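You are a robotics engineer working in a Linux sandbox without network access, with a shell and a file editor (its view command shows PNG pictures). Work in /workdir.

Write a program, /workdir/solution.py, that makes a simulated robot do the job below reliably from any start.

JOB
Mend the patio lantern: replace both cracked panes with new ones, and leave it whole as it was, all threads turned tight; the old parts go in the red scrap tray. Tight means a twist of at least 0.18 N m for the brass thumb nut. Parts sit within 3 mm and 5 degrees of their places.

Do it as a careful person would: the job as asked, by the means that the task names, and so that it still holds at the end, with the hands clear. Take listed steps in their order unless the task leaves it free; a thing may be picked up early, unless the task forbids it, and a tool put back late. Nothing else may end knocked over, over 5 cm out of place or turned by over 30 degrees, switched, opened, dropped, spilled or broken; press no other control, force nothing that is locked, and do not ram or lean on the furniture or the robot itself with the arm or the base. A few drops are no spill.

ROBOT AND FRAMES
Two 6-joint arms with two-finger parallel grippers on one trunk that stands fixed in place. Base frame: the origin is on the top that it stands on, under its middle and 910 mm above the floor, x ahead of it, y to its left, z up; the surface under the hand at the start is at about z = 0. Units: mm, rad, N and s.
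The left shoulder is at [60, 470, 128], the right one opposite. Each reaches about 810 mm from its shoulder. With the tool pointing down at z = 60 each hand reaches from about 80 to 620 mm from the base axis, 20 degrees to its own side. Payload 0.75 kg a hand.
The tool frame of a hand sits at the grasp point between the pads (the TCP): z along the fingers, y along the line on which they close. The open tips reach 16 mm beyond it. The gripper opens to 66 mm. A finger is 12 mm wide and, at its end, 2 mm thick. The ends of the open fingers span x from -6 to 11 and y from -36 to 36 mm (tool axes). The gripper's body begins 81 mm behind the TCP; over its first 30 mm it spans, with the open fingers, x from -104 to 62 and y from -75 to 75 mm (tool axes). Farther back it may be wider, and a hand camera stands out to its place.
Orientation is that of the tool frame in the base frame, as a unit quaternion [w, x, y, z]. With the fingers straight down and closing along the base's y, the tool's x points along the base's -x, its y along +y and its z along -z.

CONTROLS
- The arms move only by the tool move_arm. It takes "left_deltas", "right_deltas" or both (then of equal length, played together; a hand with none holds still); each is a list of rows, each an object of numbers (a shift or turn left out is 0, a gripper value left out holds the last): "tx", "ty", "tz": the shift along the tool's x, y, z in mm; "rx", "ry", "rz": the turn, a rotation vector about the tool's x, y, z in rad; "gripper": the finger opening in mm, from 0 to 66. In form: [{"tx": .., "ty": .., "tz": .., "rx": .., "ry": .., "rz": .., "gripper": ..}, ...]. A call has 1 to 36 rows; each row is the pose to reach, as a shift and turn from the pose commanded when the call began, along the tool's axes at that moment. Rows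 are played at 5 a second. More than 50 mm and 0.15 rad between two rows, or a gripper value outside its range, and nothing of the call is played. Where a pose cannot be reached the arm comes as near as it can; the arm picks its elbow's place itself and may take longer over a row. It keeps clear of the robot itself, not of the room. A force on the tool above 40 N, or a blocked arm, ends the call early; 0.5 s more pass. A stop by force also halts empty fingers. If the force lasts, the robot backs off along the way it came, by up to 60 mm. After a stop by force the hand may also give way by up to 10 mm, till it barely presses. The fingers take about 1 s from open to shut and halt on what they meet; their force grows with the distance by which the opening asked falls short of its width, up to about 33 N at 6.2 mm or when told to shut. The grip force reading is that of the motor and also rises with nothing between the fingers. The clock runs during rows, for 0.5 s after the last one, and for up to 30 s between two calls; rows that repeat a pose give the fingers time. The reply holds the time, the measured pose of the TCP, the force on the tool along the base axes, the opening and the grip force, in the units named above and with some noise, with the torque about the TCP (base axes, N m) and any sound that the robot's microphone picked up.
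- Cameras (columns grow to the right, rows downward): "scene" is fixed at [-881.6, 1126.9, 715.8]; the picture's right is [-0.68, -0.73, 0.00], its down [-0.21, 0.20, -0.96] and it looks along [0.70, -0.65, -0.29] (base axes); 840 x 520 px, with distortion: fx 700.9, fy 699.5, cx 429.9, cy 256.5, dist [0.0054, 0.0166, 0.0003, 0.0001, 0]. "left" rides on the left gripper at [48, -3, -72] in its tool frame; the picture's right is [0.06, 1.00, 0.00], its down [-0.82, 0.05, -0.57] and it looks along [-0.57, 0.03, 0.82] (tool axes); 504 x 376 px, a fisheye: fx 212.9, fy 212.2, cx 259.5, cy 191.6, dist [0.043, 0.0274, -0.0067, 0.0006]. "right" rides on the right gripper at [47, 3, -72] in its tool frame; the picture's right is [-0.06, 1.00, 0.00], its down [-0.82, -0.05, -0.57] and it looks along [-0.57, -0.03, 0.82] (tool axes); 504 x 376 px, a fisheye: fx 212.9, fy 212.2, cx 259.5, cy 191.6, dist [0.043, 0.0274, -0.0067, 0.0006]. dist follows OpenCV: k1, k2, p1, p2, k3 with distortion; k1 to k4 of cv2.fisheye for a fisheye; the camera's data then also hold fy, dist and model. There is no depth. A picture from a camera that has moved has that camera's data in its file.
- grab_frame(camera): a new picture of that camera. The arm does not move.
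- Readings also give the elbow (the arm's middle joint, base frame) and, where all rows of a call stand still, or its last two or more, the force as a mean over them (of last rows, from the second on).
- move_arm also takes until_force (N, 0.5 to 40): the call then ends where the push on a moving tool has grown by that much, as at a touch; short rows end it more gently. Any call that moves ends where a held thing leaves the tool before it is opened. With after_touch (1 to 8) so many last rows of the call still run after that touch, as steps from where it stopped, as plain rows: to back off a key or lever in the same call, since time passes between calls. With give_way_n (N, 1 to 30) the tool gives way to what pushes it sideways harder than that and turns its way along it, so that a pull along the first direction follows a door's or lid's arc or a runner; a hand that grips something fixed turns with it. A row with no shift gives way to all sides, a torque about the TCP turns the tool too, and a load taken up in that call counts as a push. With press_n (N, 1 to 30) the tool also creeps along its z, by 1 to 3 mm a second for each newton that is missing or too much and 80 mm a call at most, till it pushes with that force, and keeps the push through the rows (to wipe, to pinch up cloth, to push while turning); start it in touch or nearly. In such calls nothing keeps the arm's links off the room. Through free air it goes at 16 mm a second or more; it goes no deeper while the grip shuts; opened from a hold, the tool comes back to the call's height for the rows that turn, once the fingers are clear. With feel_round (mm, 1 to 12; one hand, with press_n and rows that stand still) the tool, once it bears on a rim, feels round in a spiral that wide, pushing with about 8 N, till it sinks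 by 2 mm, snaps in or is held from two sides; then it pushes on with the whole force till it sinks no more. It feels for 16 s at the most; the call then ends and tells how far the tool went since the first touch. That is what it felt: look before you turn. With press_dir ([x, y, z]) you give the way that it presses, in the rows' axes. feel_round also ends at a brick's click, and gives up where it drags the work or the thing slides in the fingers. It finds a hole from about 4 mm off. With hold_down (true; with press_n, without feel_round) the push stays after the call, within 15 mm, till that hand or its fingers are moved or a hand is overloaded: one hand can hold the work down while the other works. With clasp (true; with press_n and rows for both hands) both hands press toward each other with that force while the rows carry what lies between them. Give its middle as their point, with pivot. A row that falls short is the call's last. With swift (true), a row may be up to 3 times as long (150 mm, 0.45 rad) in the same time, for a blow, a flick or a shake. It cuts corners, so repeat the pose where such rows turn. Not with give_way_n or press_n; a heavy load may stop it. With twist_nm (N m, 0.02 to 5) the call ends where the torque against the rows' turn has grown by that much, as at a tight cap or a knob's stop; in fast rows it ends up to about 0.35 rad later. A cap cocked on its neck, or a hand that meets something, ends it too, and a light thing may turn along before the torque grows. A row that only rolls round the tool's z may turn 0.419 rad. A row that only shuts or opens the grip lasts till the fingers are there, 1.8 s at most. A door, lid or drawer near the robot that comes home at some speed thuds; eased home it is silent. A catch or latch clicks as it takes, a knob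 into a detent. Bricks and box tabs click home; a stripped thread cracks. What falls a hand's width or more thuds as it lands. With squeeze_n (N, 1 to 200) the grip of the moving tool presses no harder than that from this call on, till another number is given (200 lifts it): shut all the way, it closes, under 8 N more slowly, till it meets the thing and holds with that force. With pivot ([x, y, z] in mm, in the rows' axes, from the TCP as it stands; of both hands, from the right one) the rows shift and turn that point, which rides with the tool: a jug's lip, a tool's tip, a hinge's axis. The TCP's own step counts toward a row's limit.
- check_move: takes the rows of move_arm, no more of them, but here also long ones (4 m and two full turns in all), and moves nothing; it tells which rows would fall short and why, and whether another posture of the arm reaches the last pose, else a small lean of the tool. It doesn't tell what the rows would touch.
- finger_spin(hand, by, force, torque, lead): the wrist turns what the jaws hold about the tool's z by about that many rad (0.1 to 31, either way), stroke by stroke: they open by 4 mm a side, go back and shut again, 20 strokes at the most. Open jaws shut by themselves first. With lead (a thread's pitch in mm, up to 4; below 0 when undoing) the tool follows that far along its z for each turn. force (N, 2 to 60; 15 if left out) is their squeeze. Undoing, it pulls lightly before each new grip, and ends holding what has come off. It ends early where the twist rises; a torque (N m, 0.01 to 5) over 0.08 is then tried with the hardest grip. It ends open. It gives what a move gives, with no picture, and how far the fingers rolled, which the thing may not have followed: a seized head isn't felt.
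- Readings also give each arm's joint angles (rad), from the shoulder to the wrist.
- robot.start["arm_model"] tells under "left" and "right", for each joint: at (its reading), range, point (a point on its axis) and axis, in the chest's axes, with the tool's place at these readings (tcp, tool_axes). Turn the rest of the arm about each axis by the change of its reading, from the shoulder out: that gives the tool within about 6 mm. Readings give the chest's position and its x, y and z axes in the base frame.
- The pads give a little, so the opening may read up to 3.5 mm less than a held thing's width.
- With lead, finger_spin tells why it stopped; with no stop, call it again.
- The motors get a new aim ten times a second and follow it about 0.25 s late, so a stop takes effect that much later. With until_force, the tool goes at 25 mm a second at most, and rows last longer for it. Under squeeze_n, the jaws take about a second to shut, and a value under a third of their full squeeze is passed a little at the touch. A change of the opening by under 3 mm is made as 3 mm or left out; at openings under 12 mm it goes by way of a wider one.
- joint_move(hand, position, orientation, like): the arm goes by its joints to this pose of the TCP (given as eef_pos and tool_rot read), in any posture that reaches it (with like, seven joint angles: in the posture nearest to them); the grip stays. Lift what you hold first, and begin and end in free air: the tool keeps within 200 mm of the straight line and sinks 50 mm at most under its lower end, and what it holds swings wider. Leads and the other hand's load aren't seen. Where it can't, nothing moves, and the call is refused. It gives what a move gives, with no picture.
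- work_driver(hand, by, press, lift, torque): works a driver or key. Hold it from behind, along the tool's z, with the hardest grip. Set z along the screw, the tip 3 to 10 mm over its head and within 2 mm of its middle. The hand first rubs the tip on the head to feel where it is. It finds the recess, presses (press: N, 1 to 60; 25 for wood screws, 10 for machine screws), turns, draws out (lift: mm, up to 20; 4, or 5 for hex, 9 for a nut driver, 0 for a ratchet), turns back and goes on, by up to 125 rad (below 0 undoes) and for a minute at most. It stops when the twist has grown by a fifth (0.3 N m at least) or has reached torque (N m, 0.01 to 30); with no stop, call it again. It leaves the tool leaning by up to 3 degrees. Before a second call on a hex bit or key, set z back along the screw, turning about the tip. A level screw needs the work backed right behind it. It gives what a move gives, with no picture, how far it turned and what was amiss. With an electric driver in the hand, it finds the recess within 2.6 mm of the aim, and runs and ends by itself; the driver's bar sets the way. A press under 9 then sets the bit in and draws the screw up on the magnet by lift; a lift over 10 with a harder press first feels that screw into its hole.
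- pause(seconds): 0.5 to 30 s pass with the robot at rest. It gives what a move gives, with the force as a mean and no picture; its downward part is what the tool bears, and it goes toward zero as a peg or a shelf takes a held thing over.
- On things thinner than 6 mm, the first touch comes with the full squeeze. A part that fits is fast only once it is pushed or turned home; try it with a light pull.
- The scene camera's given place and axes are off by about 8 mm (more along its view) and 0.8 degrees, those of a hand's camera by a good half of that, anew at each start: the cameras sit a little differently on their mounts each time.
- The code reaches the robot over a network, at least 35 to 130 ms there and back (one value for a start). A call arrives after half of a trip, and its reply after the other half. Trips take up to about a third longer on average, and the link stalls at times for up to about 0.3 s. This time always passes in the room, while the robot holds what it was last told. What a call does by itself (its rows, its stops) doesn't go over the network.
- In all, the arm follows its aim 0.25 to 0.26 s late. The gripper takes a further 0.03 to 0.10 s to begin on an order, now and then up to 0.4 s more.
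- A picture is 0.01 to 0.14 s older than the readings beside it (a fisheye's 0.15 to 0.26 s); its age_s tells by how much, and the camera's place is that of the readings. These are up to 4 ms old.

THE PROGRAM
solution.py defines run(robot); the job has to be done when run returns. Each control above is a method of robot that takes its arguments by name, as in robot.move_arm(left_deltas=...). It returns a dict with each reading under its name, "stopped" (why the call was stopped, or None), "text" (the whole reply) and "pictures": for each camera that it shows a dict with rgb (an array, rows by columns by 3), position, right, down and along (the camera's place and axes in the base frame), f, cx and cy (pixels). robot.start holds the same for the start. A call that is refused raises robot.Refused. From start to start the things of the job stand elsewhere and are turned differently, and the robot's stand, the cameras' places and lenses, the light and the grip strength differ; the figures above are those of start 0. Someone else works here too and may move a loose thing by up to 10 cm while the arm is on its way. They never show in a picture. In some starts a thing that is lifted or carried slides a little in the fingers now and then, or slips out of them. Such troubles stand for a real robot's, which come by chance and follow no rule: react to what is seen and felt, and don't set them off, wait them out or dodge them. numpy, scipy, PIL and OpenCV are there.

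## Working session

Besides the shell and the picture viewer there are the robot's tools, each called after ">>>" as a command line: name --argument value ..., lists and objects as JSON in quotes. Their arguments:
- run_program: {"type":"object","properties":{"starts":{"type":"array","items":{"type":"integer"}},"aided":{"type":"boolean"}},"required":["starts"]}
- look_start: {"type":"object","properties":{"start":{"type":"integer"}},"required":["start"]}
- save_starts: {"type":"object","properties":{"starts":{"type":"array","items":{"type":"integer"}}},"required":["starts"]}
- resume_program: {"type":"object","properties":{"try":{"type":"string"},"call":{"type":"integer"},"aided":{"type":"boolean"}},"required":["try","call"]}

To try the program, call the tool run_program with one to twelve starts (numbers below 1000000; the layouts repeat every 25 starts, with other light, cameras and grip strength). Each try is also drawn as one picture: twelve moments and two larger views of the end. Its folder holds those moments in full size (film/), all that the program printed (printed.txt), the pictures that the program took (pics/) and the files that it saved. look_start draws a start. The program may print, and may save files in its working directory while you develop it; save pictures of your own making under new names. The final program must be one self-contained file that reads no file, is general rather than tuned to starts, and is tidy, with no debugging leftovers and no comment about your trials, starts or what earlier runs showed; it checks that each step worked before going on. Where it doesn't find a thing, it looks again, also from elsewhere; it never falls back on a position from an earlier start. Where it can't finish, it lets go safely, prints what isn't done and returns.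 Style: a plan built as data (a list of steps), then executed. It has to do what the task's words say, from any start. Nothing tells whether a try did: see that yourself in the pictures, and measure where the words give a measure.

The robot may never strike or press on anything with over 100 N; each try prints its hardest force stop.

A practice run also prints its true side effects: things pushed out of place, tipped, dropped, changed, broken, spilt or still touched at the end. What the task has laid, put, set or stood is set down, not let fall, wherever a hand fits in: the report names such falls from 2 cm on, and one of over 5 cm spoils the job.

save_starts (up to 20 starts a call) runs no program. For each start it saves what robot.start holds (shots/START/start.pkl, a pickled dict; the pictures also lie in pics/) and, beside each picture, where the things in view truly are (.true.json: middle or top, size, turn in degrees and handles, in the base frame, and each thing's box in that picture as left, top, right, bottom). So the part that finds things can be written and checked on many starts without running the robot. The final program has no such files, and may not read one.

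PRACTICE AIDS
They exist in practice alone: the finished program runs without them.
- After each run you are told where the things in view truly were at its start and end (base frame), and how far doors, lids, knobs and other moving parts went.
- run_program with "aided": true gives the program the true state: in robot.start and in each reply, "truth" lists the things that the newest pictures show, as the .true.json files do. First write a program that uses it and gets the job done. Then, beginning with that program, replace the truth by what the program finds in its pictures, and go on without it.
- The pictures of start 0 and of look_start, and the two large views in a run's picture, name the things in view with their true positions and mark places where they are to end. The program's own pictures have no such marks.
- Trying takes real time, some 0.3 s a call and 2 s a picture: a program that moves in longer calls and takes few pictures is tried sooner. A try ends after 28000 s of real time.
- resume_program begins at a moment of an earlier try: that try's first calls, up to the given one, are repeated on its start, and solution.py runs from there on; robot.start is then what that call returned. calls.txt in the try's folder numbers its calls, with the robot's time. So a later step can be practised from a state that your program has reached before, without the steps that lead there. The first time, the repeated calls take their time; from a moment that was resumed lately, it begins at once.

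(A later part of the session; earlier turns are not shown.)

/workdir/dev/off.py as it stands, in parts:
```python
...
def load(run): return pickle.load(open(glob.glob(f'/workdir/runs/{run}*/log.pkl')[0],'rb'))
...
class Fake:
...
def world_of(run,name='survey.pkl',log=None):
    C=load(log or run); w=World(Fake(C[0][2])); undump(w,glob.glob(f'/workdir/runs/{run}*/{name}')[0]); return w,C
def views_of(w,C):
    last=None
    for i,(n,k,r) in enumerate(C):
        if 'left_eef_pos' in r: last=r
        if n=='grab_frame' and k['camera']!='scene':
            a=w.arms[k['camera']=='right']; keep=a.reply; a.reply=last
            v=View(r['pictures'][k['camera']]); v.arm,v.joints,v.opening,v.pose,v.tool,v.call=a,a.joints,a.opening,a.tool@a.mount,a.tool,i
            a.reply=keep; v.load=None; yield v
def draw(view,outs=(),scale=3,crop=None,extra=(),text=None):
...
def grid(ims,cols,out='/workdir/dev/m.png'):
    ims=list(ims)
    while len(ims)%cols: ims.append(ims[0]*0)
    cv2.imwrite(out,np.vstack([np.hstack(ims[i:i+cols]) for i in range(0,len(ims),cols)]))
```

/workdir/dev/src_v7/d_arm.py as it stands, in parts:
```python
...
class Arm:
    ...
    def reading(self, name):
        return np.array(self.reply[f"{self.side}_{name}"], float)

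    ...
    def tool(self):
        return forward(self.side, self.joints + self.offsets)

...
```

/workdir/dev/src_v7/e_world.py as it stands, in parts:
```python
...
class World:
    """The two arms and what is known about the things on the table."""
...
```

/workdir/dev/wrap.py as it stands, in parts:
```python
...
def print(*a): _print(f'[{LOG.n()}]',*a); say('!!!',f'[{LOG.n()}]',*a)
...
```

```bash
cd /workdir; sed -n 1,60p runs/044_start73/out.txt | cut -c1-230
```

```text
=== STEP 0 call 0 t 0: survey the table
[20 t24] fit_mount left [ 2.58  1.59  4.78 -0.44  0.48  0.34] 
[20 t24] fit_mount right [-3.35  2.01 -9.14  0.   -0.73  0.2 ] 
[20 t24] recognise left lantern (242.1,17.3,-8.3 yaw 74.5 tilt 2.0) q 0.94 n 92 <patio lantern [229.0, 9.0, 85.0] 74.0 0> 
[20 t24] recognise right lantern (195.7,39.4,18.9 yaw -10.8 tilt 2.9) q 1.00 n 68 <patio lantern [229.0, 9.0, 85.0] 74.0 0> 
[20 t24] recognise left block NONE<pane block [197.0, -214.0, 17.0] 90.0 0> 
[20 t24] recognise left block NONE<pane block [197.0, -214.0, 17.0] 90.0 0> 
[20 t24] recognise left block NONE<pane block [197.0, -214.0, 17.0] 90.0 0> 
[20 t24] recognise right block (71.8,-167.6,-3.3 yaw 133.2 tilt 2.3) q 1.00 n 68 <pane block [197.0, -214.0, 17.0] 90.0 0> 
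[20 t24] recognise left tray (171.2,202.8,-4.1 yaw 34.8 tilt 0.5) q 0.92 n 82 <red scrap tray [264.0, 302.0, 15.0] 79.0 0> 
[20 t24] recognise right tray NONE<red scrap tray [264.0, 302.0, 15.0] 79.0 0> 
[20 t24] recognise right tray NONE<red scrap tray [264.0, 302.0, 15.0] 79.0 0> 
[20 t24] recognise right tray NONE<red scrap tray [264.0, 302.0, 15.0] 79.0 0> 
[24 t39] recognise right lantern NONE<patio lantern [229.0, 9.0, 85.0] 74.0 0> 
[27 t42] recognise right lantern NONE<patio lantern [229.0, 9.0, 85.0] 74.0 0> 
[30 t47] recognise right lantern NONE<patio lantern [229.0, 9.0, 85.0] 74.0 0> 
[33 t56] recognise right lantern NONE<patio lantern [229.0, 9.0, 85.0] 74.0 0> (1.1s)
[36 t61] recognise right lantern (19.5,145.0,6.2 yaw 107.0 tilt 18.2) q 0.98 n 207 <patio lantern [229.0, 9.0, 85.0] 74.0 0> (1.1s)
[39 t72] recognise right lantern NONE<patio lantern [229.0, 9.0, 85.0] 74.0 0> 
[42 t78] recognise right lantern NONE<patio lantern [229.0, 9.0, 85.0] 74.0 0> (1.1s)
[45 t83] recognise right lantern NONE<patio lantern [229.0, 9.0, 85.0] 74.0 0> 
[48 t88] recognise right lantern NONE<patio lantern [229.0, 9.0, 85.0] 74.0 0> 
[51 t93] recognise right lantern NONE<patio lantern [229.0, 9.0, 85.0] 74.0 0> (1.1s)
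[54 t99] recognise right block (82.4,-127.5,-7.7 yaw 131.5 tilt 6.3) q 0.98 n 88 <pane block [197.0, -214.0, 17.0] 90.0 0> 
[54 t99] fit_mount right [-3.16  2.01 -8.99  0.01 -0.82  0.21] 
[58 t114] recognise left lantern NONE<patio lantern [229.0, 9.0, 85.0] 74.0 0> (1.1s)
[61 t119] recognise left lantern NONE<patio lantern [229.0, 9.0, 85.0] 74.0 0> (1.1s)
[64 t123] recognise left lantern NONE<patio lantern [229.0, 9.0, 85.0] 74.0 0> (1.1s)
[67 t132] recognise left lantern (22.4,-91.1,7.0 yaw 29.9 tilt 3.6) q 0.67 n 48 <patio lantern [229.0, 9.0, 85.0] 74.0 0> 
[71 t147] recognise left lantern NONE<patio lantern [229.0, 9.0, 85.0] 74.0 0> (1.1s)
[74 t152] recognise left lantern NONE<patio lantern [229.0, 9.0, 85.0] 74.0 0> 
[77 t157] recognise left lantern NONE<patio lantern [229.0, 9.0, 85.0] 74.0 0> 
[80 t163] recognise left lantern NONE<patio lantern [229.0, 9.0, 85.0] 74.0 0> 
[83 t168] recognise left lantern NONE<patio lantern [229.0, 9.0, 85.0] 74.0 0> 
[86 t173] recognise left lantern NONE<patio lantern [229.0, 9.0, 85.0] 74.0 0> 
[89 t179] recognise left tray (178.2,212.3,-4.3 yaw 30.8 tilt 3.0) q 0.95 n 146 <red scrap tray [264.0, 302.0, 15.0] 79.0 0> 
[89 t179] fit_mount left [ 2.5   1.58  4.71 -0.47  0.52  0.35] 
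!!! [89] survey the table: the lantern has not been seen well enough
[107 t205] fit_mount left [ 2.47  1.68  4.8  -0.36  0.53  0.31] 
[107 t205] fit_mount right [-3.3   2.02 -8.7   0.08 -0.75  0.21] 
[111 t216] recognise right lantern NONE<patio lantern [229.0, 9.0, 85.0] 74.0 0> 
[114 t220] recognise right lantern NONE<patio lantern [229.0, 9.0, 85.0] 74.0 0> 
[117 t224] recognise right lantern NONE<patio lantern [229.0, 9.0, 85.0] 74.0 0> 
[120 t228] recognise right lantern NONE<patio lantern [229.0, 9.0, 85.0] 74.0 0> 
[123 t233] recognise right lantern NONE<patio lantern [229.0, 9.0, 85.0] 74.0 0> 
[126 t238] recognise right lantern NONE<patio lantern [229.0, 9.0, 85.0] 74.0 0> 
[129 t242] recognise right lantern NONE<patio lantern [229.0, 9.0, 85.0] 74.0 0> 
[132 t250] recognise right lantern NONE<patio lantern [229.0, 9.0, 85.0] 74.0 0> 
[135 t254] recognise right lantern NONE<patio lantern [229.0, 9.0, 85.0] 74.0 0> 
[138 t259] recognise right lantern NONE<patio lantern [229.0, 9.0, 85.0] 74.0 0> 
[141 t265] recognise right block NONE<pane block [197.0, -214.0, 17.0] 90.0 0> 
[144 t272] recognise right block (30.1,-145.2,-15.7 yaw 127.1 tilt 2.1) q 1.00 n 43 <pane block [197.0, -214.0, 17.0] 90.0 0> 
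[147 t281] recognise right block (37.3,-142.8,-4.2 yaw 126.0 tilt 1.5) q 1.00 n 42 <pane block [197.0, -214.0, 17.0] 90.0 0> 
[147 t281] fit_mount right [-3.24  2.18 -9.28  0.08 -0.81  0.19] 
[151 t298] recognise left lantern (30.5,-32.2,-2.1 yaw 30.0 tilt 9.2) q 0.97 n 232 <patio lantern [229.0, 9.0, 85.0] 74.0 0> (1.1s)
[154 t304] recognise left lantern (30.2,-31.8,-2.1 yaw 29.8 tilt 9.1) q 0.97 n 231 <patio lantern [229.0, 9.0, 85.0] 74.0 0> (1.2s)
[157 t312] recognise left lantern (28.5,-30.8,-2.0 yaw 29.7 tilt 9.1) q 0.96 n 228 <patio lantern [229.0, 9.0, 85.0] 74.0 0> (1.2s)
[160 t320] recognise left lantern NONE<patio lantern [229.0, 9.0, 85.0] 74.0 0> (1.1s)
[163 t327] recognise left lantern (31.7,-36.0,-4.4 yaw 31.2 tilt 11.2) q 0.99 n 166 <patio lantern [229.0, 9.0, 85.0] 74.0 0> 
[166 t335] recognise left lantern NONE<patio lantern [229.0, 9.0, 85.0] 74.0 0> (1.1s)
```

```bash
cd /workdir && sed -n '/=== STEP 7/,$p' runs/044_start65/out.txt | cut -c1-230 | head -40; grep misfit runs/044_start65/out.txt | cut -c1-600
```

```text
=== STEP 7 call 336 t 700: scrap the first cracked pane
[339 t705] recognise left tray (256.9,337.8,-2.0 yaw 82.2 tilt 0.1) q 0.94 n 154 <red scrap tray [256.0, 338.0, 15.0] 82.0 0> <lolly stand tray [380.0, -270.0, -212.0] -180.0 0> 
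[344 t719] recognise right lantern (360.8,-91.4,2.3 yaw -66.6 tilt 0.5) q 1.00 n 181 <patio lantern [359.0, -91.0, 85.0] -66.0 0> 
[348 t726] approach right lantern at (310.2,-99.6,129.4 yaw -66.6 tilt 0.0) err [ 0.53 -0.03  1.07 -0.26  0.13 -0.04] q [ 0.99  0.33  1.46 -0.03  1.35  2.17] 
[349 t728] seize right pane F [ 2.3  2.6 -0.7] o 1.8 
!!! [355] scrap the first cracked pane: the fingers have missed the pane
!!! [365] scrap the first cracked pane: the fingers have missed the pane
!!! [375] scrap the first cracked pane: the fingers have missed the pane
[383 t838] recognise right lantern (359.4,-91.1,2.8 yaw -66.4 tilt 0.3) q 0.94 n 84 <patio lantern [359.0, -91.0, 85.0] -66.0 0> 
[386 t842] recognise right block (214.7,-117.4,0.2 yaw 110.2 tilt 0.0) q 1.00 n 59 <pane block [214.0, -116.0, 17.0] 110.0 0> 
[390 t853] recognise left tray (256.4,338.0,-2.0 yaw 82.3 tilt 0.1) q 0.95 n 155 <red scrap tray [256.0, 338.0, 15.0] 82.0 0> 
[394 t861] match_nut right d 350 s 0.87 (380.9,-688.5,0.0 yaw 0.0 tilt 0.0) mid [ 380.89 -688.45    8.5 ] <brass thumb nut [248.0, -301.0, 9.0] -99.0 0> <brass thumb nut [378.0, -692.0, 9.0] 170.0 0> 
[397 t867] match_nut right d 351 s 0.86 (248.8,-298.6,0.0 yaw 0.0 tilt 0.0) mid [ 248.82 -298.63    8.5 ] <brass thumb nut [248.0, -301.0, 9.0] -99.0 0> <brass thumb nut [378.0, -692.0, 9.0] 170.0 0> 
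[400 t872] recognise right roof (379.9,-389.9,2.1 yaw -90.2 tilt 0.1) q 1.00 n 108 <lantern roof [378.0, -392.0, 36.0] -90.0 0> 
[403 t877] recognise right frame (300.3,-578.9,2.3 yaw -150.1 tilt 0.1) q 1.00 n 182 <lantern frame [299.0, -582.0, 5.0] -150.0 0> 
!!! [409] scrap the first cracked pane: the fingers have missed the pane
!!! [419] scrap the first cracked pane: the fingers have missed the pane
!!! [429] scrap the first cracked pane: the fingers have missed the pane
!!! [429] GAVE UP at 7
misfit [2.03 1.17 1.01 1.06 2.81 1.3  1.8  1.36 0.73 1.41 1.06 1.78 1.08 1.26 1.44 1.1  1.59 1.95 1.24] [array([ 1.58, -0.01, -0.07, -3.52,  0.26, -0.55]), array([-0.51, -0.2 , -0.19,  1.73, -0.02, -1.48])] {'lantern': '(289.3,113.4,0.0 yaw 91.5 tilt 0.0)', 'block': '(216.4,-116.0,0.0 yaw 110.4 tilt 0.0)', 'tray': '(257.0,338.0,0.0 yaw 82.3 tilt 0.0)'}
```

```bash
cd /workdir && sed -n '/=== STEP 13/,$p' runs/044_start72/out.txt | cut -c1-250 | head -60
```

```text
=== STEP 13 call 579 t 1100: put back the first nut
[582 t1108] match_nut right d 147 s 0.96 (301.8,-589.7,0.0 yaw 0.0 tilt 0.0) mid [ 301.84 -589.67    8.5 ] <brass thumb nut [381.0, -584.0, 9.0] -24.0 0> <brass thumb nut [311.0, -586.0, 9.0] -54.0 0> 
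[589 t1120] approach right first nut at (301.8,-589.7,18.5 yaw 0.0 tilt 0.0) err [-0.16 -0.68 -1.06  0.08 -0.12  0.16] q [-0.43 -0.01  2.37 -0.05  0.73 -0.55] 
[590 t1122] seize right first nut F [-2.3  0.7 -0.5] o 24.4 
   # 592 move_arm ['heard: thud, thud', 'stopped in row 15 (right hand): the held thing left the tool; the commanded pose is now the measured one']
!!! [592] put back the first nut: the first nut has slipped out of the fingers
[606 t1159] match_nut right d 670 s 0.79 (43.3,-728.2,0.0 yaw 0.0 tilt 0.0) mid [  43.27 -728.24    8.5 ] <brass thumb nut [381.0, -584.0, 9.0] -24.0 0> <brass thumb nut [72.0, -724.0, 12.0] -123.0 90> 
[609 t1165] match_nut right d 637 s 0.79 (45.7,-731.6,0.0 yaw 0.0 tilt 0.0) mid [  45.74 -731.6     8.5 ] <brass thumb nut [381.0, -584.0, 9.0] -24.0 0> <brass thumb nut [72.0, -724.0, 12.0] -123.0 90> 
[615 t1179] match_nut right d 536 s 0.89 (46.0,-726.3,0.0 yaw 0.0 tilt 0.0) mid [  45.97 -726.35    8.5 ] <brass thumb nut [381.0, -584.0, 9.0] -24.0 0> <brass thumb nut [72.0, -724.0, 12.0] -123.0 90> 
   # 616 move_arm ["right hand out of reach, approached as far as the arm can: row 11 (row 11: the arm would meet the robot's body; short by 13.0 mm and 0.017 rad)"]
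!!! [616] put back the first nut: the right arm was stopped on its way
   # 618 move_arm ["right hand out of reach, approached as far as the arm can: row 1 (row 1: the arm would meet the robot's body; short by 20.0 mm and 0.052 rad)"]
!!! [618] put back the first nut: the right arm was stopped on its way
   # 620 move_arm ["right hand out of reach, approached as far as the arm can: row 1 (row 1: the arm would meet the robot's body; short by 19.0 mm and 0.052 rad)"]
!!! [620] put back the first nut: the right arm was stopped on its way
   # 622 move_arm ["right hand out of reach, approached as far as the arm can: row 1 (row 1: the arm would meet the robot's body; short by 18.0 mm and 0.052 rad)"]
!!! [622] put back the first nut: the right arm was stopped on its way
   # 624 move_arm ["right hand out of reach, approached as far as the arm can: row 1 (row 1: the arm would meet the robot's body; short by 19.0 mm and 0.052 rad)"]
!!! [624] put back the first nut: the right arm was stopped on its way
!!! [624] GAVE UP at 13
```

```bash
cd /workdir && cat > dev/t71.py <<'E'
exec(open('/workdir/dev/off.py').read())
C=load('044_start73'); w=World(Fake(C[0][2]))
V=[v for v in views_of(w,C[:21])]
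grid([draw(v,scale=1,text=f'{v.call} {v.arm.side}') for v in V],3)
E
python dev/t71.py
```

```text
(no output)
```

View /workdir/dev/m.png

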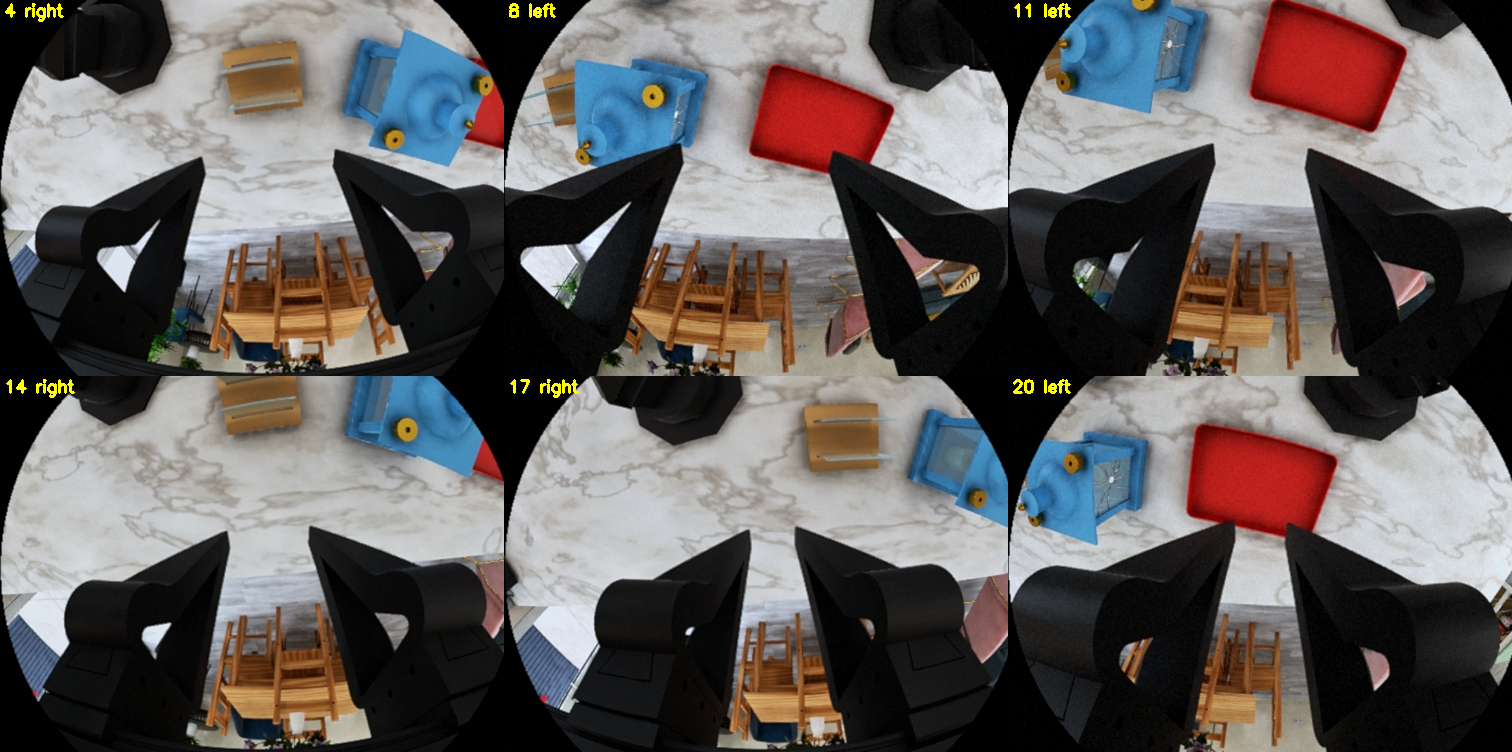

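```bash
cd /workdir && grep -h '^misfit' runs/0{33,35,44}*/out.txt | sed 's/.*\[array/[array/; s/{.*//' | head -40; cat > dev/t72.py <<'E'
exec(open('/workdir/dev/off.py').read())
w,C=world_of('044_start65','step7.pkl')
for i in range(349,366):
    n,k,r=C[i]
    if 'left_eef_pos' not in r: continue
    for a in w.arms: a.reply=r
    print(i,n,[(x,len(y) if isinstance(y,list) else y) for x,y in k.items()],' | '.join(f"{a.tool[:3,3]} z{a.tool[:3,2]} y{a.tool[:3,1]} o {a.opening} F{a.reading('contact_force')}" for a in w.arms),r['stopped'])
    print('     ',[(t['centre'],t['yaw'],t['tilt']) for t in r.get('truth',[]) if 'cracked' in t['name']])
E
python dev/t72.py
```

```text
[array([ 0.58,  0.3 , -0.25, -1.82, -1.29,  1.2 ]), array([-0.5 ,  0.06,  0.06, -0.37,  0.07, -3.92])] 
[array([ 0.44,  0.19,  0.02, -0.46, -1.3 , -0.36]), array([ 0.53,  0.39, -0.27, -0.84, -2.12, -3.18])] 
[array([ 1.79, -0.77,  0.7 , -5.2 , -0.29, -2.49]), array([-1.14, -0.28,  0.31,  1.55,  1.47,  0.36])] 
[array([ 0.09, -0.17, -0.04, -0.36, -0.05,  1.88]), array([-0.58,  0.11, -0.03,  0.79,  0.94, -2.99])] 
[array([ 0.18,  0.08, -0.58,  0.11,  1.14,  2.05]), array([-0.99, -0.33, -0.24,  3.22, -0.19,  1.61])] 
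[array([ 0.  , -0.22,  0.09,  0.2 , -0.21,  3.95]), array([-0.6 ,  0.28, -0.42,  1.48,  0.72,  2.19])] 
[array([ 0.04, -0.03, -0.3 , -2.02, -1.02,  3.75]), array([-2.13, -0.03, -0.65,  2.59,  3.57,  5.2 ])] 
[array([ 0.22,  0.04, -0.08, -2.04,  0.05,  0.56]), array([ 0.19,  0.34, -0.17, -2.47,  2.76,  5.03])] 
[array([ 0.33, -0.08, -0.31, -0.92, -0.17, -0.33]), array([ 0.72,  0.37, -0.67, -2.36,  0.08,  4.66])] 
[array([-1.81,  0.53,  0.07,  4.58,  0.77,  2.27]), array([ 0.83,  0.23, -0.47, -2.63,  1.37,  0.58])] 
[array([ 0.33,  0.06,  0.05, -0.62,  0.99,  2.09]), array([-0.99, -0.34,  0.28,  2.2 ,  1.04,  3.39])] 
[array([0.07, 0.18, 0.18, 0.82, 1.44, 0.82]), array([-1.37, -0.16, -0.24,  3.74,  1.42, -2.83])] 
[array([-1.67,  0.25, -0.03,  2.8 , -1.93,  3.71]), array([-0.14, -0.06, -0.09, -0.45,  0.56,  3.29])] 
[array([-0.18,  0.54, -0.76,  0.3 ,  0.16,  0.72]), array([ 0.49, -0.02, -0.13, -1.7 , -0.33,  1.52])] 
[array([ 0.53,  0.03, -0.22, -1.24, -0.76,  1.81]), array([-0.83, -0.35,  0.3 ,  1.99, -1.15, -1.14])] 
[array([ 0.44,  0.16, -0.12, -1.72, -1.41,  0.94]), array([-0.38, -0.02,  0.08, -0.36,  0.03, -4.03])] 
[array([-0.28,  0.28, -0.31, -0.25, -1.1 , -0.75]), array([-0.36,  0.04,  0.17, -1.26,  1.1 ,  0.88])] 
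[array([-0.96, -0.02,  0.29,  0.41, -2.38, -3.2 ]), array([-2.36, -0.04, -0.33,  3.74,  2.58, -1.48])] 
[array([-0.51,  0.24, -0.26,  0.27, -1.78, -0.14]), array([-1.48, -0.1 ,  0.14,  2.13,  0.56, -1.42])] 
[array([ 0.47,  0.2 , -0.03, -0.48, -1.35, -0.35]), array([ 0.5 ,  0.41, -0.35, -0.91, -2.21, -3.27])] 
[array([ 0.15,  0.71, -0.17,  2.86,  2.23,  0.15]), array([ 0.28,  0.54, -0.68,  1.09, -1.53,  4.8 ])] 
[array([-0.99,  0.79, -0.43,  2.31,  0.  ,  1.59]), array([-0.33,  0.16, -0.21,  0.2 ,  1.57, -0.51])] 
[array([-0.25,  0.38, -0.47,  1.41,  0.45, -0.1 ]), array([-0.55, -0.14,  0.2 ,  1.93, -0.98, -5.28])] 
[array([ 0.02,  0.22, -0.19,  1.05,  2.32,  3.38]), array([-0.99, -0.36,  0.04,  3.67,  1.04,  0.54])] 
[array([ 1.58, -0.01, -0.07, -3.52,  0.26, -0.55]), array([-0.51, -0.2 , -0.19,  1.73, -0.02, -1.48])] 
[array([ 0.18,  0.55, -0.79, -0.94,  0.47, -2.01]), array([ 0.9 ,  0.3 , -0.22, -3.22,  0.26, -0.15])] 
[array([ 1.74, -0.77,  0.75, -5.16, -0.28, -2.51]), array([-1.06, -0.27,  0.23,  1.52,  1.58,  0.45])] 
[array([-0.51, -0.19,  0.52,  2.96,  2.25, -3.46]), array([ 0.11,  0.33, -0.64,  0.87,  1.04,  2.34])] 
[array([ 0.14, -0.13, -0.02, -0.45, -0.02,  1.94]), array([-0.56,  0.07,  0.  ,  0.76,  0.9 , -2.94])] 
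[array([ 0.29,  0.24, -0.74,  0.13,  1.08,  2.15]), array([-1.2 , -0.28, -0.28,  3.12, -0.15,  1.5 ])] 
[array([-0.02, -0.08,  0.04,  0.14, -0.26,  4.03]), array([-0.65,  0.31, -0.41,  1.45,  0.76,  2.12])] 
[array([-0.  , -0.  , -0.29, -2.01, -1.11,  3.73]), array([-2.  , -0.04, -0.48,  2.62,  3.55,  5.33])] 
349 move_arm [('right_deltas', 2), ('squeeze_n', 200)] [308.48 470.96 339.55] z[ 0.  0. -1.] y[-0.  1.  0.] o 65.9 F[-0.8 -0.6 -0.5] | [309.83 -99.09 128.37] z[ 0.  0. -1.] y[0.92 0.4  0.  ] o 1.8 F[ 2.3  2.6 -0.7] None
      [([313.0, -111.0, 85.0], -66.0, 0), ([379.0, -136.0, 85.0], 24.0, 0)]
350 move_arm [('right_deltas', 24)] [308.48 470.97 339.65] z[ 0.  0. -1.] y[-0.  1.  0.] o 65.9 F[-0.3  0.1 -0.3] | [309.36 -98.34 250.58] z[ 0.  0. -1.] y[0.92 0.4  0.  ] o 1.8 F[1.5 3.3 0.3] None
      [([313.0, -110.0, 207.0], -66.0, 0), ([379.0, -136.0, 85.0], 24.0, 0)]
351 move_arm [('right_deltas', 20)] [308.48 470.97 339.55] z[ 0.  0. -1.] y[-0.  1.  0.] o 65.9 F[ 0.7 -0.8 -0.6] | [330.04 -40.8  430.62] z[ 0.  1. -0.] y[ 1.   -0.    0.01] o 1.8 F[1.3 1.  0.1] None
      [([330.0, -20.0, 399.0], -90.0, 45), ([379.0, -136.0, 85.0], 24.0, 0)]
352 move_arm [('left_deltas', 28)] [330.34 112.85 427.39] z[-0. -1. -0.] y[-1.    0.   -0.01] o 44.0 F[ 0.7  0.1 -0.9] | [329.86 -41.11 430.83] z[0. 1. 0.] y[ 1.   -0.    0.01] o 1.8 F[ 0.7  0.3 -0.2] None
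      [([329.0, -20.0, 399.0], -90.0, 45), ([379.0, -136.0, 85.0], 24.0, 0)]
353 move_arm [('left_deltas', 12)] [330.66  42.79 426.72] z[-0. -1. -0.] y[-1.    0.   -0.01] o 44.0 F[-0.3 -0.9 -1.5] | [329.75 -41.21 430.93] z[ 0.  1. -0.] y[ 1.   -0.    0.01] o 1.8 F[ 0.9  0.  -0.6] None
      [([329.0, -20.0, 400.0], -90.0, 45), ([379.0, -136.0, 85.0], 24.0, 0)]
354 move_arm [('left_deltas', 4)] [331.38  43.68 428.34] z[-0. -1.  0.] y[-1.    0.   -0.01] o 44.0 F[ 0.1 -0.8 -1.6] | [329.75 -41.21 431.03] z[0. 1. 0.] y[ 1.   -0.    0.01] o 1.8 F[0.6 1.3 0.4] None
      [([329.0, -20.0, 400.0], -90.0, 45), ([379.0, -136.0, 85.0], 24.0, 0)]
355 move_arm [('left_deltas', 2), ('squeeze_n', 200)] [331.39  43.7  428.96] z[-0. -1.  0.] y[-1.    0.   -0.01] o 0.0 F[ 0.8 -1.2  0.4] | [329.75 -41.31 431.03] z[0. 1. 0.] y[ 1.   -0.    0.01] o 1.8 F[ 0.1  0.2 -0.6] None
      [([329.0, -20.0, 400.0], -90.0, 45), ([379.0, -136.0, 85.0], 24.0, 0)]
356 move_arm [('left_deltas', 2), ('squeeze_n', 200)] [331.4   43.7  429.03] z[-0.   -1.    0.01] y[-1.    0.   -0.01] o 14.0 F[-0.1  0.4 -0.3] | [329.65 -41.31 431.13] z[0. 1. 0.] y[ 1.   -0.    0.01] o 1.8 F[ 0.3  1.  -0.5] None
      [([329.0, -20.0, 400.0], -90.0, 45), ([379.0, -136.0, 85.0], 24.0, 0)]
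357 move_arm [('left_deltas', 16)] [332.52  43.59 472.16] z[-0. -1.  0.] y[-1.    0.   -0.01] o 14.0 F[ 2.3 -1.1  1.4] | [329.74 -41.31 431.33] z[0. 1. 0.] y[ 1.   -0.    0.01] o 1.8 F[0.3 1.2 0.6] None
      [([329.0, -20.0, 400.0], -90.0, 45), ([379.0, -136.0, 85.0], 24.0, 0)]
358 move_arm [('left_deltas', 16)] [331.83  43.99 515.31] z[-0.   -1.   -0.01] y[-1.    0.   -0.01] o 14.0 F[-1.7  1.2 -2.1] | [329.64 -41.31 431.53] z[0. 1. 0.] y[ 1.   -0.    0.01] o 1.8 F[0.  0.5 0.4] None
      [([329.0, -21.0, 400.0], -90.0, 45), ([379.0, -136.0, 85.0], 24.0, 0)]
359 move_arm [('left_deltas', 36)] [309.09 470.99 341.07] z[ 0.01 -0.   -1.  ] y[ 0.  1. -0.] o 14.0 F[ 3.7 -1.1  3.2] | [329.54 -41.52 431.82] z[0. 1. 0.] y[ 1.   -0.    0.01] o 1.8 F[ 0.5 -0.4  0.3] None
      [([329.0, -21.0, 400.0], -90.0, 45), ([379.0, -136.0, 85.0], 24.0, 0)]
360 move_arm [('left_deltas', 2)] [308.99 471.08 340.97] z[ 0.01 -0.   -1.  ] y[ 0.  1. -0.] o 14.0 F[-1.2  0.3 -1.4] | [329.54 -41.52 431.84] z[-0.  1.  0.] y[1.   0.   0.01] o 1.8 F[ 0.1  0.6 -0.1] None
      [([329.0, -21.0, 400.0], -90.0, 45), ([379.0, -136.0, 85.0], 24.0, 0)]
361 move_arm [('right_deltas', 5)] [308.99 470.99 341.17] z[ 0.01 -0.   -1.  ] y[ 0.  1. -0.] o 14.0 F[-1.9  0.4 -1.8] | [329.34 -41.51 431.43] z[0. 1. 0.] y[ 1.   -0.    0.01] o 1.8 F[ 1.1  0.7 -0.2] None
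      [([329.0, -21.0, 400.0], -90.0, 45), ([379.0, -136.0, 85.0], 24.0, 0)]
362 move_arm [('left_deltas', 29)] [330.9  112.64 427.79] z[-0. -1. -0.] y[-1.    0.   -0.01] o 44.0 F[ 0.5  0.8 -0.3] | [328.95 -41.51 431.22] z[0. 1. 0.] y[ 1.   -0.    0.01] o 1.8 F[ 1.   0.1 -0.8] None
      [([328.0, -21.0, 400.0], -90.0, 45), ([379.0, -136.0, 85.0], 24.0, 0)]
363 move_arm [('left_deltas', 12)] [330.16  40.9  429.08] z[ 0.01 -1.   -0.  ] y[-1.   -0.01 -0.01] o 44.0 F[ 0.1 -0.4  0.2] | [328.84 -41.41 431.52] z[0. 1. 0.] y[ 1.   -0.    0.01] o 1.8 F[ 0.1 -1.2 -1.8] None
      [([328.0, -21.0, 400.0], -90.0, 45), ([379.0, -136.0, 85.0], 24.0, 0)]
364 move_arm [('left_deltas', 4)] [329.22  41.79 429.68] z[-0. -1. -0.] y[-1.    0.   -0.01] o 44.0 F[ 1.6 -1.9  1.1] | [328.84 -41.41 431.62] z[0. 1. 0.] y[ 1.   -0.    0.01] o 1.8 F[ 0.4  0.9 -1.6] None
      [([328.0, -21.0, 400.0], -90.0, 45), ([379.0, -136.0, 85.0], 24.0, 0)]
365 move_arm [('left_deltas', 2), ('squeeze_n', 200)] [329.13  41.79 429.48] z[-0. -1. -0.] y[-1.    0.   -0.01] o 0.0 F[ 2.4 -1.5  0. ] | [328.73 -41.3  431.72] z[ 0.  1. -0.] y[ 1.   -0.    0.01] o 1.8 F[1.4 0.2 0.3] None
      [([328.0, -21.0, 400.0], -90.0, 45), ([379.0, -136.0, 85.0], 24.0, 0)]
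```

```bash
cd /workdir && ls runs/044_start65/film; python -c "
import cv2
im=cv2.imread('runs/044_start65/film.png'); print(im.shape); cv2.imwrite('dev/m.png',im[600:])"
```

```text
00_0s.png
01_25s.png
02_81s.png
03_109s.png
04_163s.png
05_224s.png
06_310s.png
07_386s.png
08_534s.png
09_663s.png
10_866s.png
11_963s.png
(1000, 1280, 3)
```

View /workdir/dev/m.png

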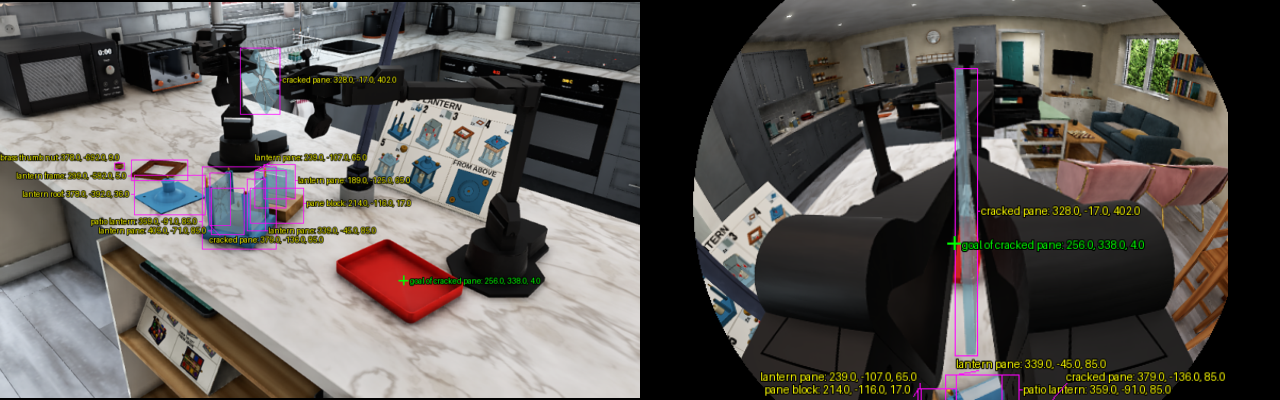

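```bash
cd /workdir && for d in runs/0[23456]*/; do [ -f $d/out.txt ] && awk -v d=$d '/approach/{a=1} /seize (left|right) pane/{ if(!a && last!="" && last!=$4) print d, $0; a=0; last=$4}' $d/out.txt; done | cut -c1-120
```

```text
runs/024_start12/ [280 t606] seize left pane F [ 4.2 -2.3  2.2] o 1.8 
runs/024_start12/ [311 t688] seize left pane F [ 0.4 -0.7  0.1] o 1.8 
runs/025_start1/ [345 t755] seize left pane F [-0.1 -0.6 -0.7] o 1.9 
runs/025_start1/ [374 t841] seize left pane F [ 0.  -1.5  0.8] o 1.9 
runs/025_start4/ [305 t646] seize left pane F [ 1.6 -1.4  0.5] o 1.8 
runs/025_start4/ [337 t732] seize left pane F [ 0.1 -2.8 -0.1] o 1.8 
runs/025_start5/ [445 t902] seize left pane F [-0.4  1.4 -0.5] o 1.8 
runs/025_start5/ [473 t978] seize left pane F [ 2.  -1.7  0.8] o 1.8 
runs/026_start1/ [374 t793] seize left pane F [ 1.2 -1.2  1.5] o 1.9 
runs/026_start15/ [360 t757] seize left pane F [ 4.  -1.5  2.9] o 1.9 
runs/026_start15/ [401 t859] seize left pane F [ 2.4 -2.6  0.6] o 1.9 
runs/026_start4/ [314 t659] seize left pane F [1.2 0.4 0.5] o 1.8 
runs/026_start4/ [352 t755] seize left pane F [-0.2 -0.2 -0.3] o 1.8 
runs/026_start5/ [513 t1025] seize left pane F [ 0.8 -0.8 -0.6] o 1.8 
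runs/026_start5/ [547 t1109] seize left pane F [ 2.8 -0.7  1.5] o 1.8 
runs/027_start0/ [315 t682] seize right pane F [0.2 1.9 0.7] o 1.9 
runs/027_start0/ [359 t791] seize right pane F [1.2 2.1 1.1] o 1.9 
runs/027_start15/ [380 t816] seize left pane F [ 2.9 -1.4  2.1] o 1.9 
runs/027_start15/ [423 t917] seize left pane F [ 2.7 -1.3  1. ] o 1.9 
runs/027_start2/ [287 t624] seize left pane F [ 2.8 -1.6  2.2] o 1.8 
runs/027_start2/ [329 t719] seize left pane F [ 1.9 -2.2  1.5] o 1.8 
runs/027_start4/ [327 t701] seize left pane F [ 0.7 -0.8 -0.1] o 1.8 
runs/027_start4/ [378 t812] seize left pane F [ 0.7 -1.3  0.5] o 1.8 
runs/032_start26/ [394 t802] seize left pane F [ 2.4 -2.   1.9] o 1.8 
runs/032_start26/ [439 t905] seize left pane F [-0.1  1.3 -1.1] o 1.8 
runs/032_start34/ [303 t649] seize left pane F [ 1.7 -0.5  0.4] o 1.6 
runs/032_start34/ [348 t754] seize left pane F [ 1.9 -1.4  0.3] o 1.6 
runs/032_start35/ [347 t729] seize left pane F [ 1.2 -0.2  1. ] o 1.8 
runs/032_start35/ [396 t838] seize left pane F [-1.9  1.5  0.2] o 1.8 
runs/032_start38/ [297 t641] seize left pane F [ 0.  -0.5  0.6] o 1.8 
runs/032_start38/ [347 t751] seize left pane F [ 1.7 -1.7  2. ] o 1.8 
runs/032_start39/ [321 t674] seize right pane F [-0.9  1.   0.4] o 1.8 
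runs/032_start39/ [365 t781] seize right pane F [-1.  -0.2 -0.2] o 1.8 
runs/032_start41/ [308 t654] seize left pane F [-0.7  0.2  0.2] o 1.9 
runs/032_start41/ [356 t766] seize left pane F [ 2.3 -0.8  2.3] o 1.9 
runs/033_start31/ [296 t651] seize left pane F [ 2.9 -2.6  1.2] o 1.8 
runs/033_start31/ [340 t756] seize left pane F [ 0.3 -0.4 -0.1] o 2.0 
runs/033_start35/ [339 t724] seize left pane F [ 2.2 -2.5  1.1] o 1.8 
runs/033_start35/ [383 t827] seize left pane F [ 1.6 -2.   1.8] o 1.8 
runs/033_start42/ [292 t656] seize left pane F [ 0.7 -1.8  2. ] o 1.9 
runs/033_start42/ [335 t763] seize left pane F [ 0.3 -1.6  0.1] o 1.9 
runs/033_start44/ [307 t670] seize left pane F [-0.7  1.   0.2] o 1.9 
runs/033_start44/ [355 t780] seize left pane F [-1.9  0.2 -0.1] o 1.9 
runs/033_start45/ [294 t652] seize left pane F [ 2.  -1.8  1.4] o 2.0 
runs/033_start45/ [332 t746] seize left pane F [ 1.7 -1.4  0.5] o 1.7 
runs/033_start46/ [304 t669] seize right pane F [-0.3  1.2 -0.2] o 1.8 
runs/033_start46/ [345 t771] seize right pane F [-1.  -0.1  0.6] o 1.8 
runs/033_start47/ [284 t623] seize left pane F [-0.3 -0.4  0.1] o 1.8 
runs/033_start47/ [325 t716] seize left pane F [-0.6 -0.8  0.8] o 1.8 
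runs/033_start48/ [324 t680] seize left pane F [1.  0.8 2. ] o 1.8 
runs/033_start48/ [370 t785] seize left pane F [ 1.5 -0.3  1.3] o 1.8 
runs/033_start49/ [285 t602] seize left pane F [ 0.8 -2.2  1.2] o 1.9 
runs/033_start49/ [326 t702] seize left pane F [-1.9 -0.9  0.5] o 1.9 
runs/035_start51/ [334 t672] seize left pane F [ 1.7 -1.1 -0.1] o 2.0 
runs/035_start51/ [381 t775] seize left pane F [ 0.9 -2.2 -0.2] o 1.7 
runs/035_start52/ [293 t604] seize left pane F [ 2.1 -1.1  2.3] o 1.9 
runs/035_start52/ [341 t708] seize left pane F [ 1.7 -1.9  1.7] o 1.9 
runs/035_start55/ [392 t815] seize left pane F [ 1.4 -2.4  1.3] o 1.8 
runs/035_start55/ [436 t919] seize left pane F [ 1.4 -1.3 -0.1] o 1.8 
runs/035_start59/ [296 t627] seize left pane F [ 1.6 -1.3  2.2] o 1.7 
runs/035_start59/ [341 t729] seize left pane F [-1.   0.5  0.4] o 1.7 
runs/035_start60/ [337 t668] seize left pane F [ 0.4 -1.1 -0.7] o 1.7 
runs/035_start60/ [382 t766] seize left pane F [-0.4 -0.8 -0.6] o 1.7 
runs/044_start62/ [267 t586] seize left pane F [ 2.5 -1.7  1.9] o 1.9 
runs/044_start62/ [317 t701] seize left pane F [ 1.1 -0.4 -0.3] o 1.9 
runs/044_start63/ [261 t557] seize left pane F [ 0.  -1.2  0.3] o 1.9 
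runs/044_start63/ [310 t665] seize left pane F [0.1 0.  0.3] o 1.9 
runs/044_start64/ [296 t618] seize right pane F [-0.1  1.1  0.2] o 1.8 
runs/044_start64/ [347 t734] seize right pane F [0.8 0.8 0. ] o 1.8 
runs/044_start66/ [271 t562] seize left pane F [-0.7  0.   0. ] o 1.7 
runs/044_start66/ [315 t663] seize left pane F [ 0.9 -0.9 -0.3] o 1.7 
runs/044_start67/ [279 t615] seize left pane F [-0.5 -1.7  0.3] o 1.8 
runs/044_start67/ [323 t721] seize left pane F [ 0.1 -1.6  0.9] o 1.8 
runs/044_start69/ [276 t586] seize left pane F [ 0.3 -0.6  0.8] o 1.9 
runs/044_start69/ [326 t694] seize left pane F [-0.2  0.7 -0.8] o 1.9 
runs/044_start70/ [271 t582] seize left pane F [0.6 1.3 0.1] o 1.7 
runs/044_start70/ [313 t677] seize left pane F [ 0.4 -0.1 -0.4] o 1.7 
runs/044_start71/ [277 t611] seize right pane F [ 1.3 -0.4  0.8] o 1.8 
runs/044_start71/ [326 t718] seize right pane F [-0.5 -0.1 -0.3] o 1.8 
runs/044_start72/ [255 t565] seize left pane F [0.7 1.7 0.8] o 1.8 
runs/044_start72/ [298 t666] seize left pane F [ 0.8 -0.7 -0.5] o 1.8 
```

```bash
cd /workdir && cat > dev/t73.py <<'E'
exec(open('/workdir/dev/off.py').read())
for d in sorted(glob.glob('/workdir/runs/0[34][2345]_*')):
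    try: C=pickle.load(open(d+'/log.pkl','rb'))
    except Exception: continue
    out=[];prev=False
    for i,(n,k,r) in enumerate(C):
        hi=[t for t in r.get('truth',[]) if 'pane' in t['name'] and 'centre' in t and t['centre'][2]>370 and abs(t['centre'][1])<60]
        if n=='move_arm' and 'left_eef_pos' in r and hi and r['left_opening']<3 and r['right_opening']<3:
            out.append((i,hi[0]['centre'],hi[0]['tilt'],r['left_gripper_force'],r['right_gripper_force']))
    if out: print(d[14:],out,flush=True)
E
python dev/t73.py | cut -c1-220
```

```text
032_start26 [(394, [333.0, 0.0, 419.0], 90, 32.3, 33.4), (439, [333.0, 1.0, 420.0], 90, 33.5, 33.2)]
032_start34 [(303, [325.0, 2.0, 421.0], 90, 32.5, 33.3), (348, [326.0, 3.0, 420.0], 90, 33.3, 32.9)]
032_start35 [(347, [321.0, 2.0, 420.0], 90, 33.0, 33.0), (396, [320.0, 0.0, 421.0], 90, 32.4, 33.0)]
032_start38 [(297, [327.0, -1.0, 419.0], 88, 32.5, 33.1), (347, [327.0, 2.0, 416.0], 84, 33.6, 32.7)]
032_start39 [(321, [335.0, -3.0, 421.0], 90, 33.3, 32.8), (365, [334.0, -2.0, 421.0], 90, 33.4, 33.0)]
032_start41 [(308, [329.0, 4.0, 418.0], 90, 31.4, 33.4), (356, [328.0, 6.0, 419.0], 90, 32.6, 32.4)]
033_start31 [(296, [326.0, 4.0, 422.0], 90, 33.1, 33.1), (340, [325.0, 4.0, 421.0], 90, 30.6, 32.5)]
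033_start35 [(339, [321.0, -1.0, 422.0], 90, 32.7, 32.8), (383, [322.0, 1.0, 420.0], 90, 32.9, 33.2)]
033_start42 [(292, [333.0, 2.0, 418.0], 90, 33.7, 33.1), (335, [334.0, 2.0, 417.0], 90, 33.1, 33.3)]
033_start44 [(307, [333.0, 2.0, 420.0], 90, 32.9, 32.6), (355, [333.0, 1.0, 420.0], 90, 32.5, 33.3)]
033_start45 [(294, [331.0, -1.0, 414.0], 86, 31.1, 32.9), (332, [330.0, -2.0, 417.0], 89, 33.0, 32.9)]
033_start46 [(304, [330.0, -2.0, 419.0], 90, 32.1, 33.6), (345, [330.0, -2.0, 419.0], 90, 33.0, 33.5)]
033_start47 [(284, [331.0, 4.0, 416.0], 92, 33.0, 33.1), (325, [331.0, -1.0, 413.0], 85, 33.3, 32.8)]
033_start48 [(324, [336.0, 7.0, 417.0], 90, 32.9, 33.2), (370, [335.0, 6.0, 418.0], 90, 32.4, 33.6)]
033_start49 [(285, [329.0, 1.0, 419.0], 90, 33.1, 32.8), (326, [330.0, -3.0, 412.0], 76, 32.8, 33.7)]
035_start51 [(334, [333.0, 2.0, 420.0], 90, 30.0, 32.6), (381, [333.0, 1.0, 420.0], 90, 33.3, 32.6)]
035_start52 [(293, [332.0, -3.0, 418.0], 90, 30.2, 33.1), (341, [333.0, -3.0, 415.0], 87, 33.0, 33.2)]
035_start55 [(392, [325.0, -1.0, 415.0], 81, 32.7, 32.7), (436, [327.0, 0.0, 419.0], 90, 32.8, 33.0)]
035_start59 [(296, [326.0, 4.0, 421.0], 90, 33.5, 32.9), (341, [327.0, 4.0, 420.0], 90, 33.0, 32.7)]
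035_start60 [(337, [322.0, 0.0, 418.0], 90, 33.3, 33.1), (382, [320.0, -2.0, 420.0], 90, 33.4, 33.1)]
044_start62 [(267, [332.0, 3.0, 418.0], 90, 30.5, 32.8), (317, [330.0, 3.0, 418.0], 90, 32.6, 33.0)]
044_start63 [(261, [329.0, 4.0, 415.0], 89, 32.9, 32.9), (310, [328.0, -1.0, 420.0], 90, 32.9, 33.0)]
044_start64 [(296, [335.0, -3.0, 419.0], 90, 33.4, 32.4), (347, [333.0, -3.0, 421.0], 90, 32.9, 33.0)]
044_start65 [(355, [329.0, -20.0, 400.0], 45, 24.3, 33.3), (365, [328.0, -21.0, 400.0], 45, 25.5, 32.7), (375, [328.0, -20.0, 401.0], 45, 26.0, 33.1), (409, [327.0, -15.0, 399.0], 50, 23.8, 33.3), (419, [329.0, -17.0, 40
044_start66 [(271, [330.0, 5.0, 420.0], 90, 33.1, 33.3), (315, [329.0, 5.0, 420.0], 89, 33.4, 32.7)]
044_start67 [(279, [333.0, 6.0, 420.0], 94, 33.1, 32.5), (323, [333.0, 5.0, 420.0], 90, 33.0, 32.8)]
044_start69 [(276, [332.0, 2.0, 419.0], 90, 33.1, 33.1), (326, [332.0, -3.0, 412.0], 74, 33.4, 33.1)]
044_start70 [(271, [328.0, -1.0, 418.0], 90, 33.5, 32.8), (313, [329.0, -3.0, 415.0], 83, 32.6, 32.7)]
044_start71 [(277, [328.0, -10.0, 418.0], 86, 32.7, 33.2), (326, [329.0, -1.0, 419.0], 90, 33.0, 33.0)]
044_start72 [(255, [330.0, 3.0, 416.0], 90, 33.2, 33.1), (298, [332.0, 3.0, 415.0], 88, 31.2, 32.7)]
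```

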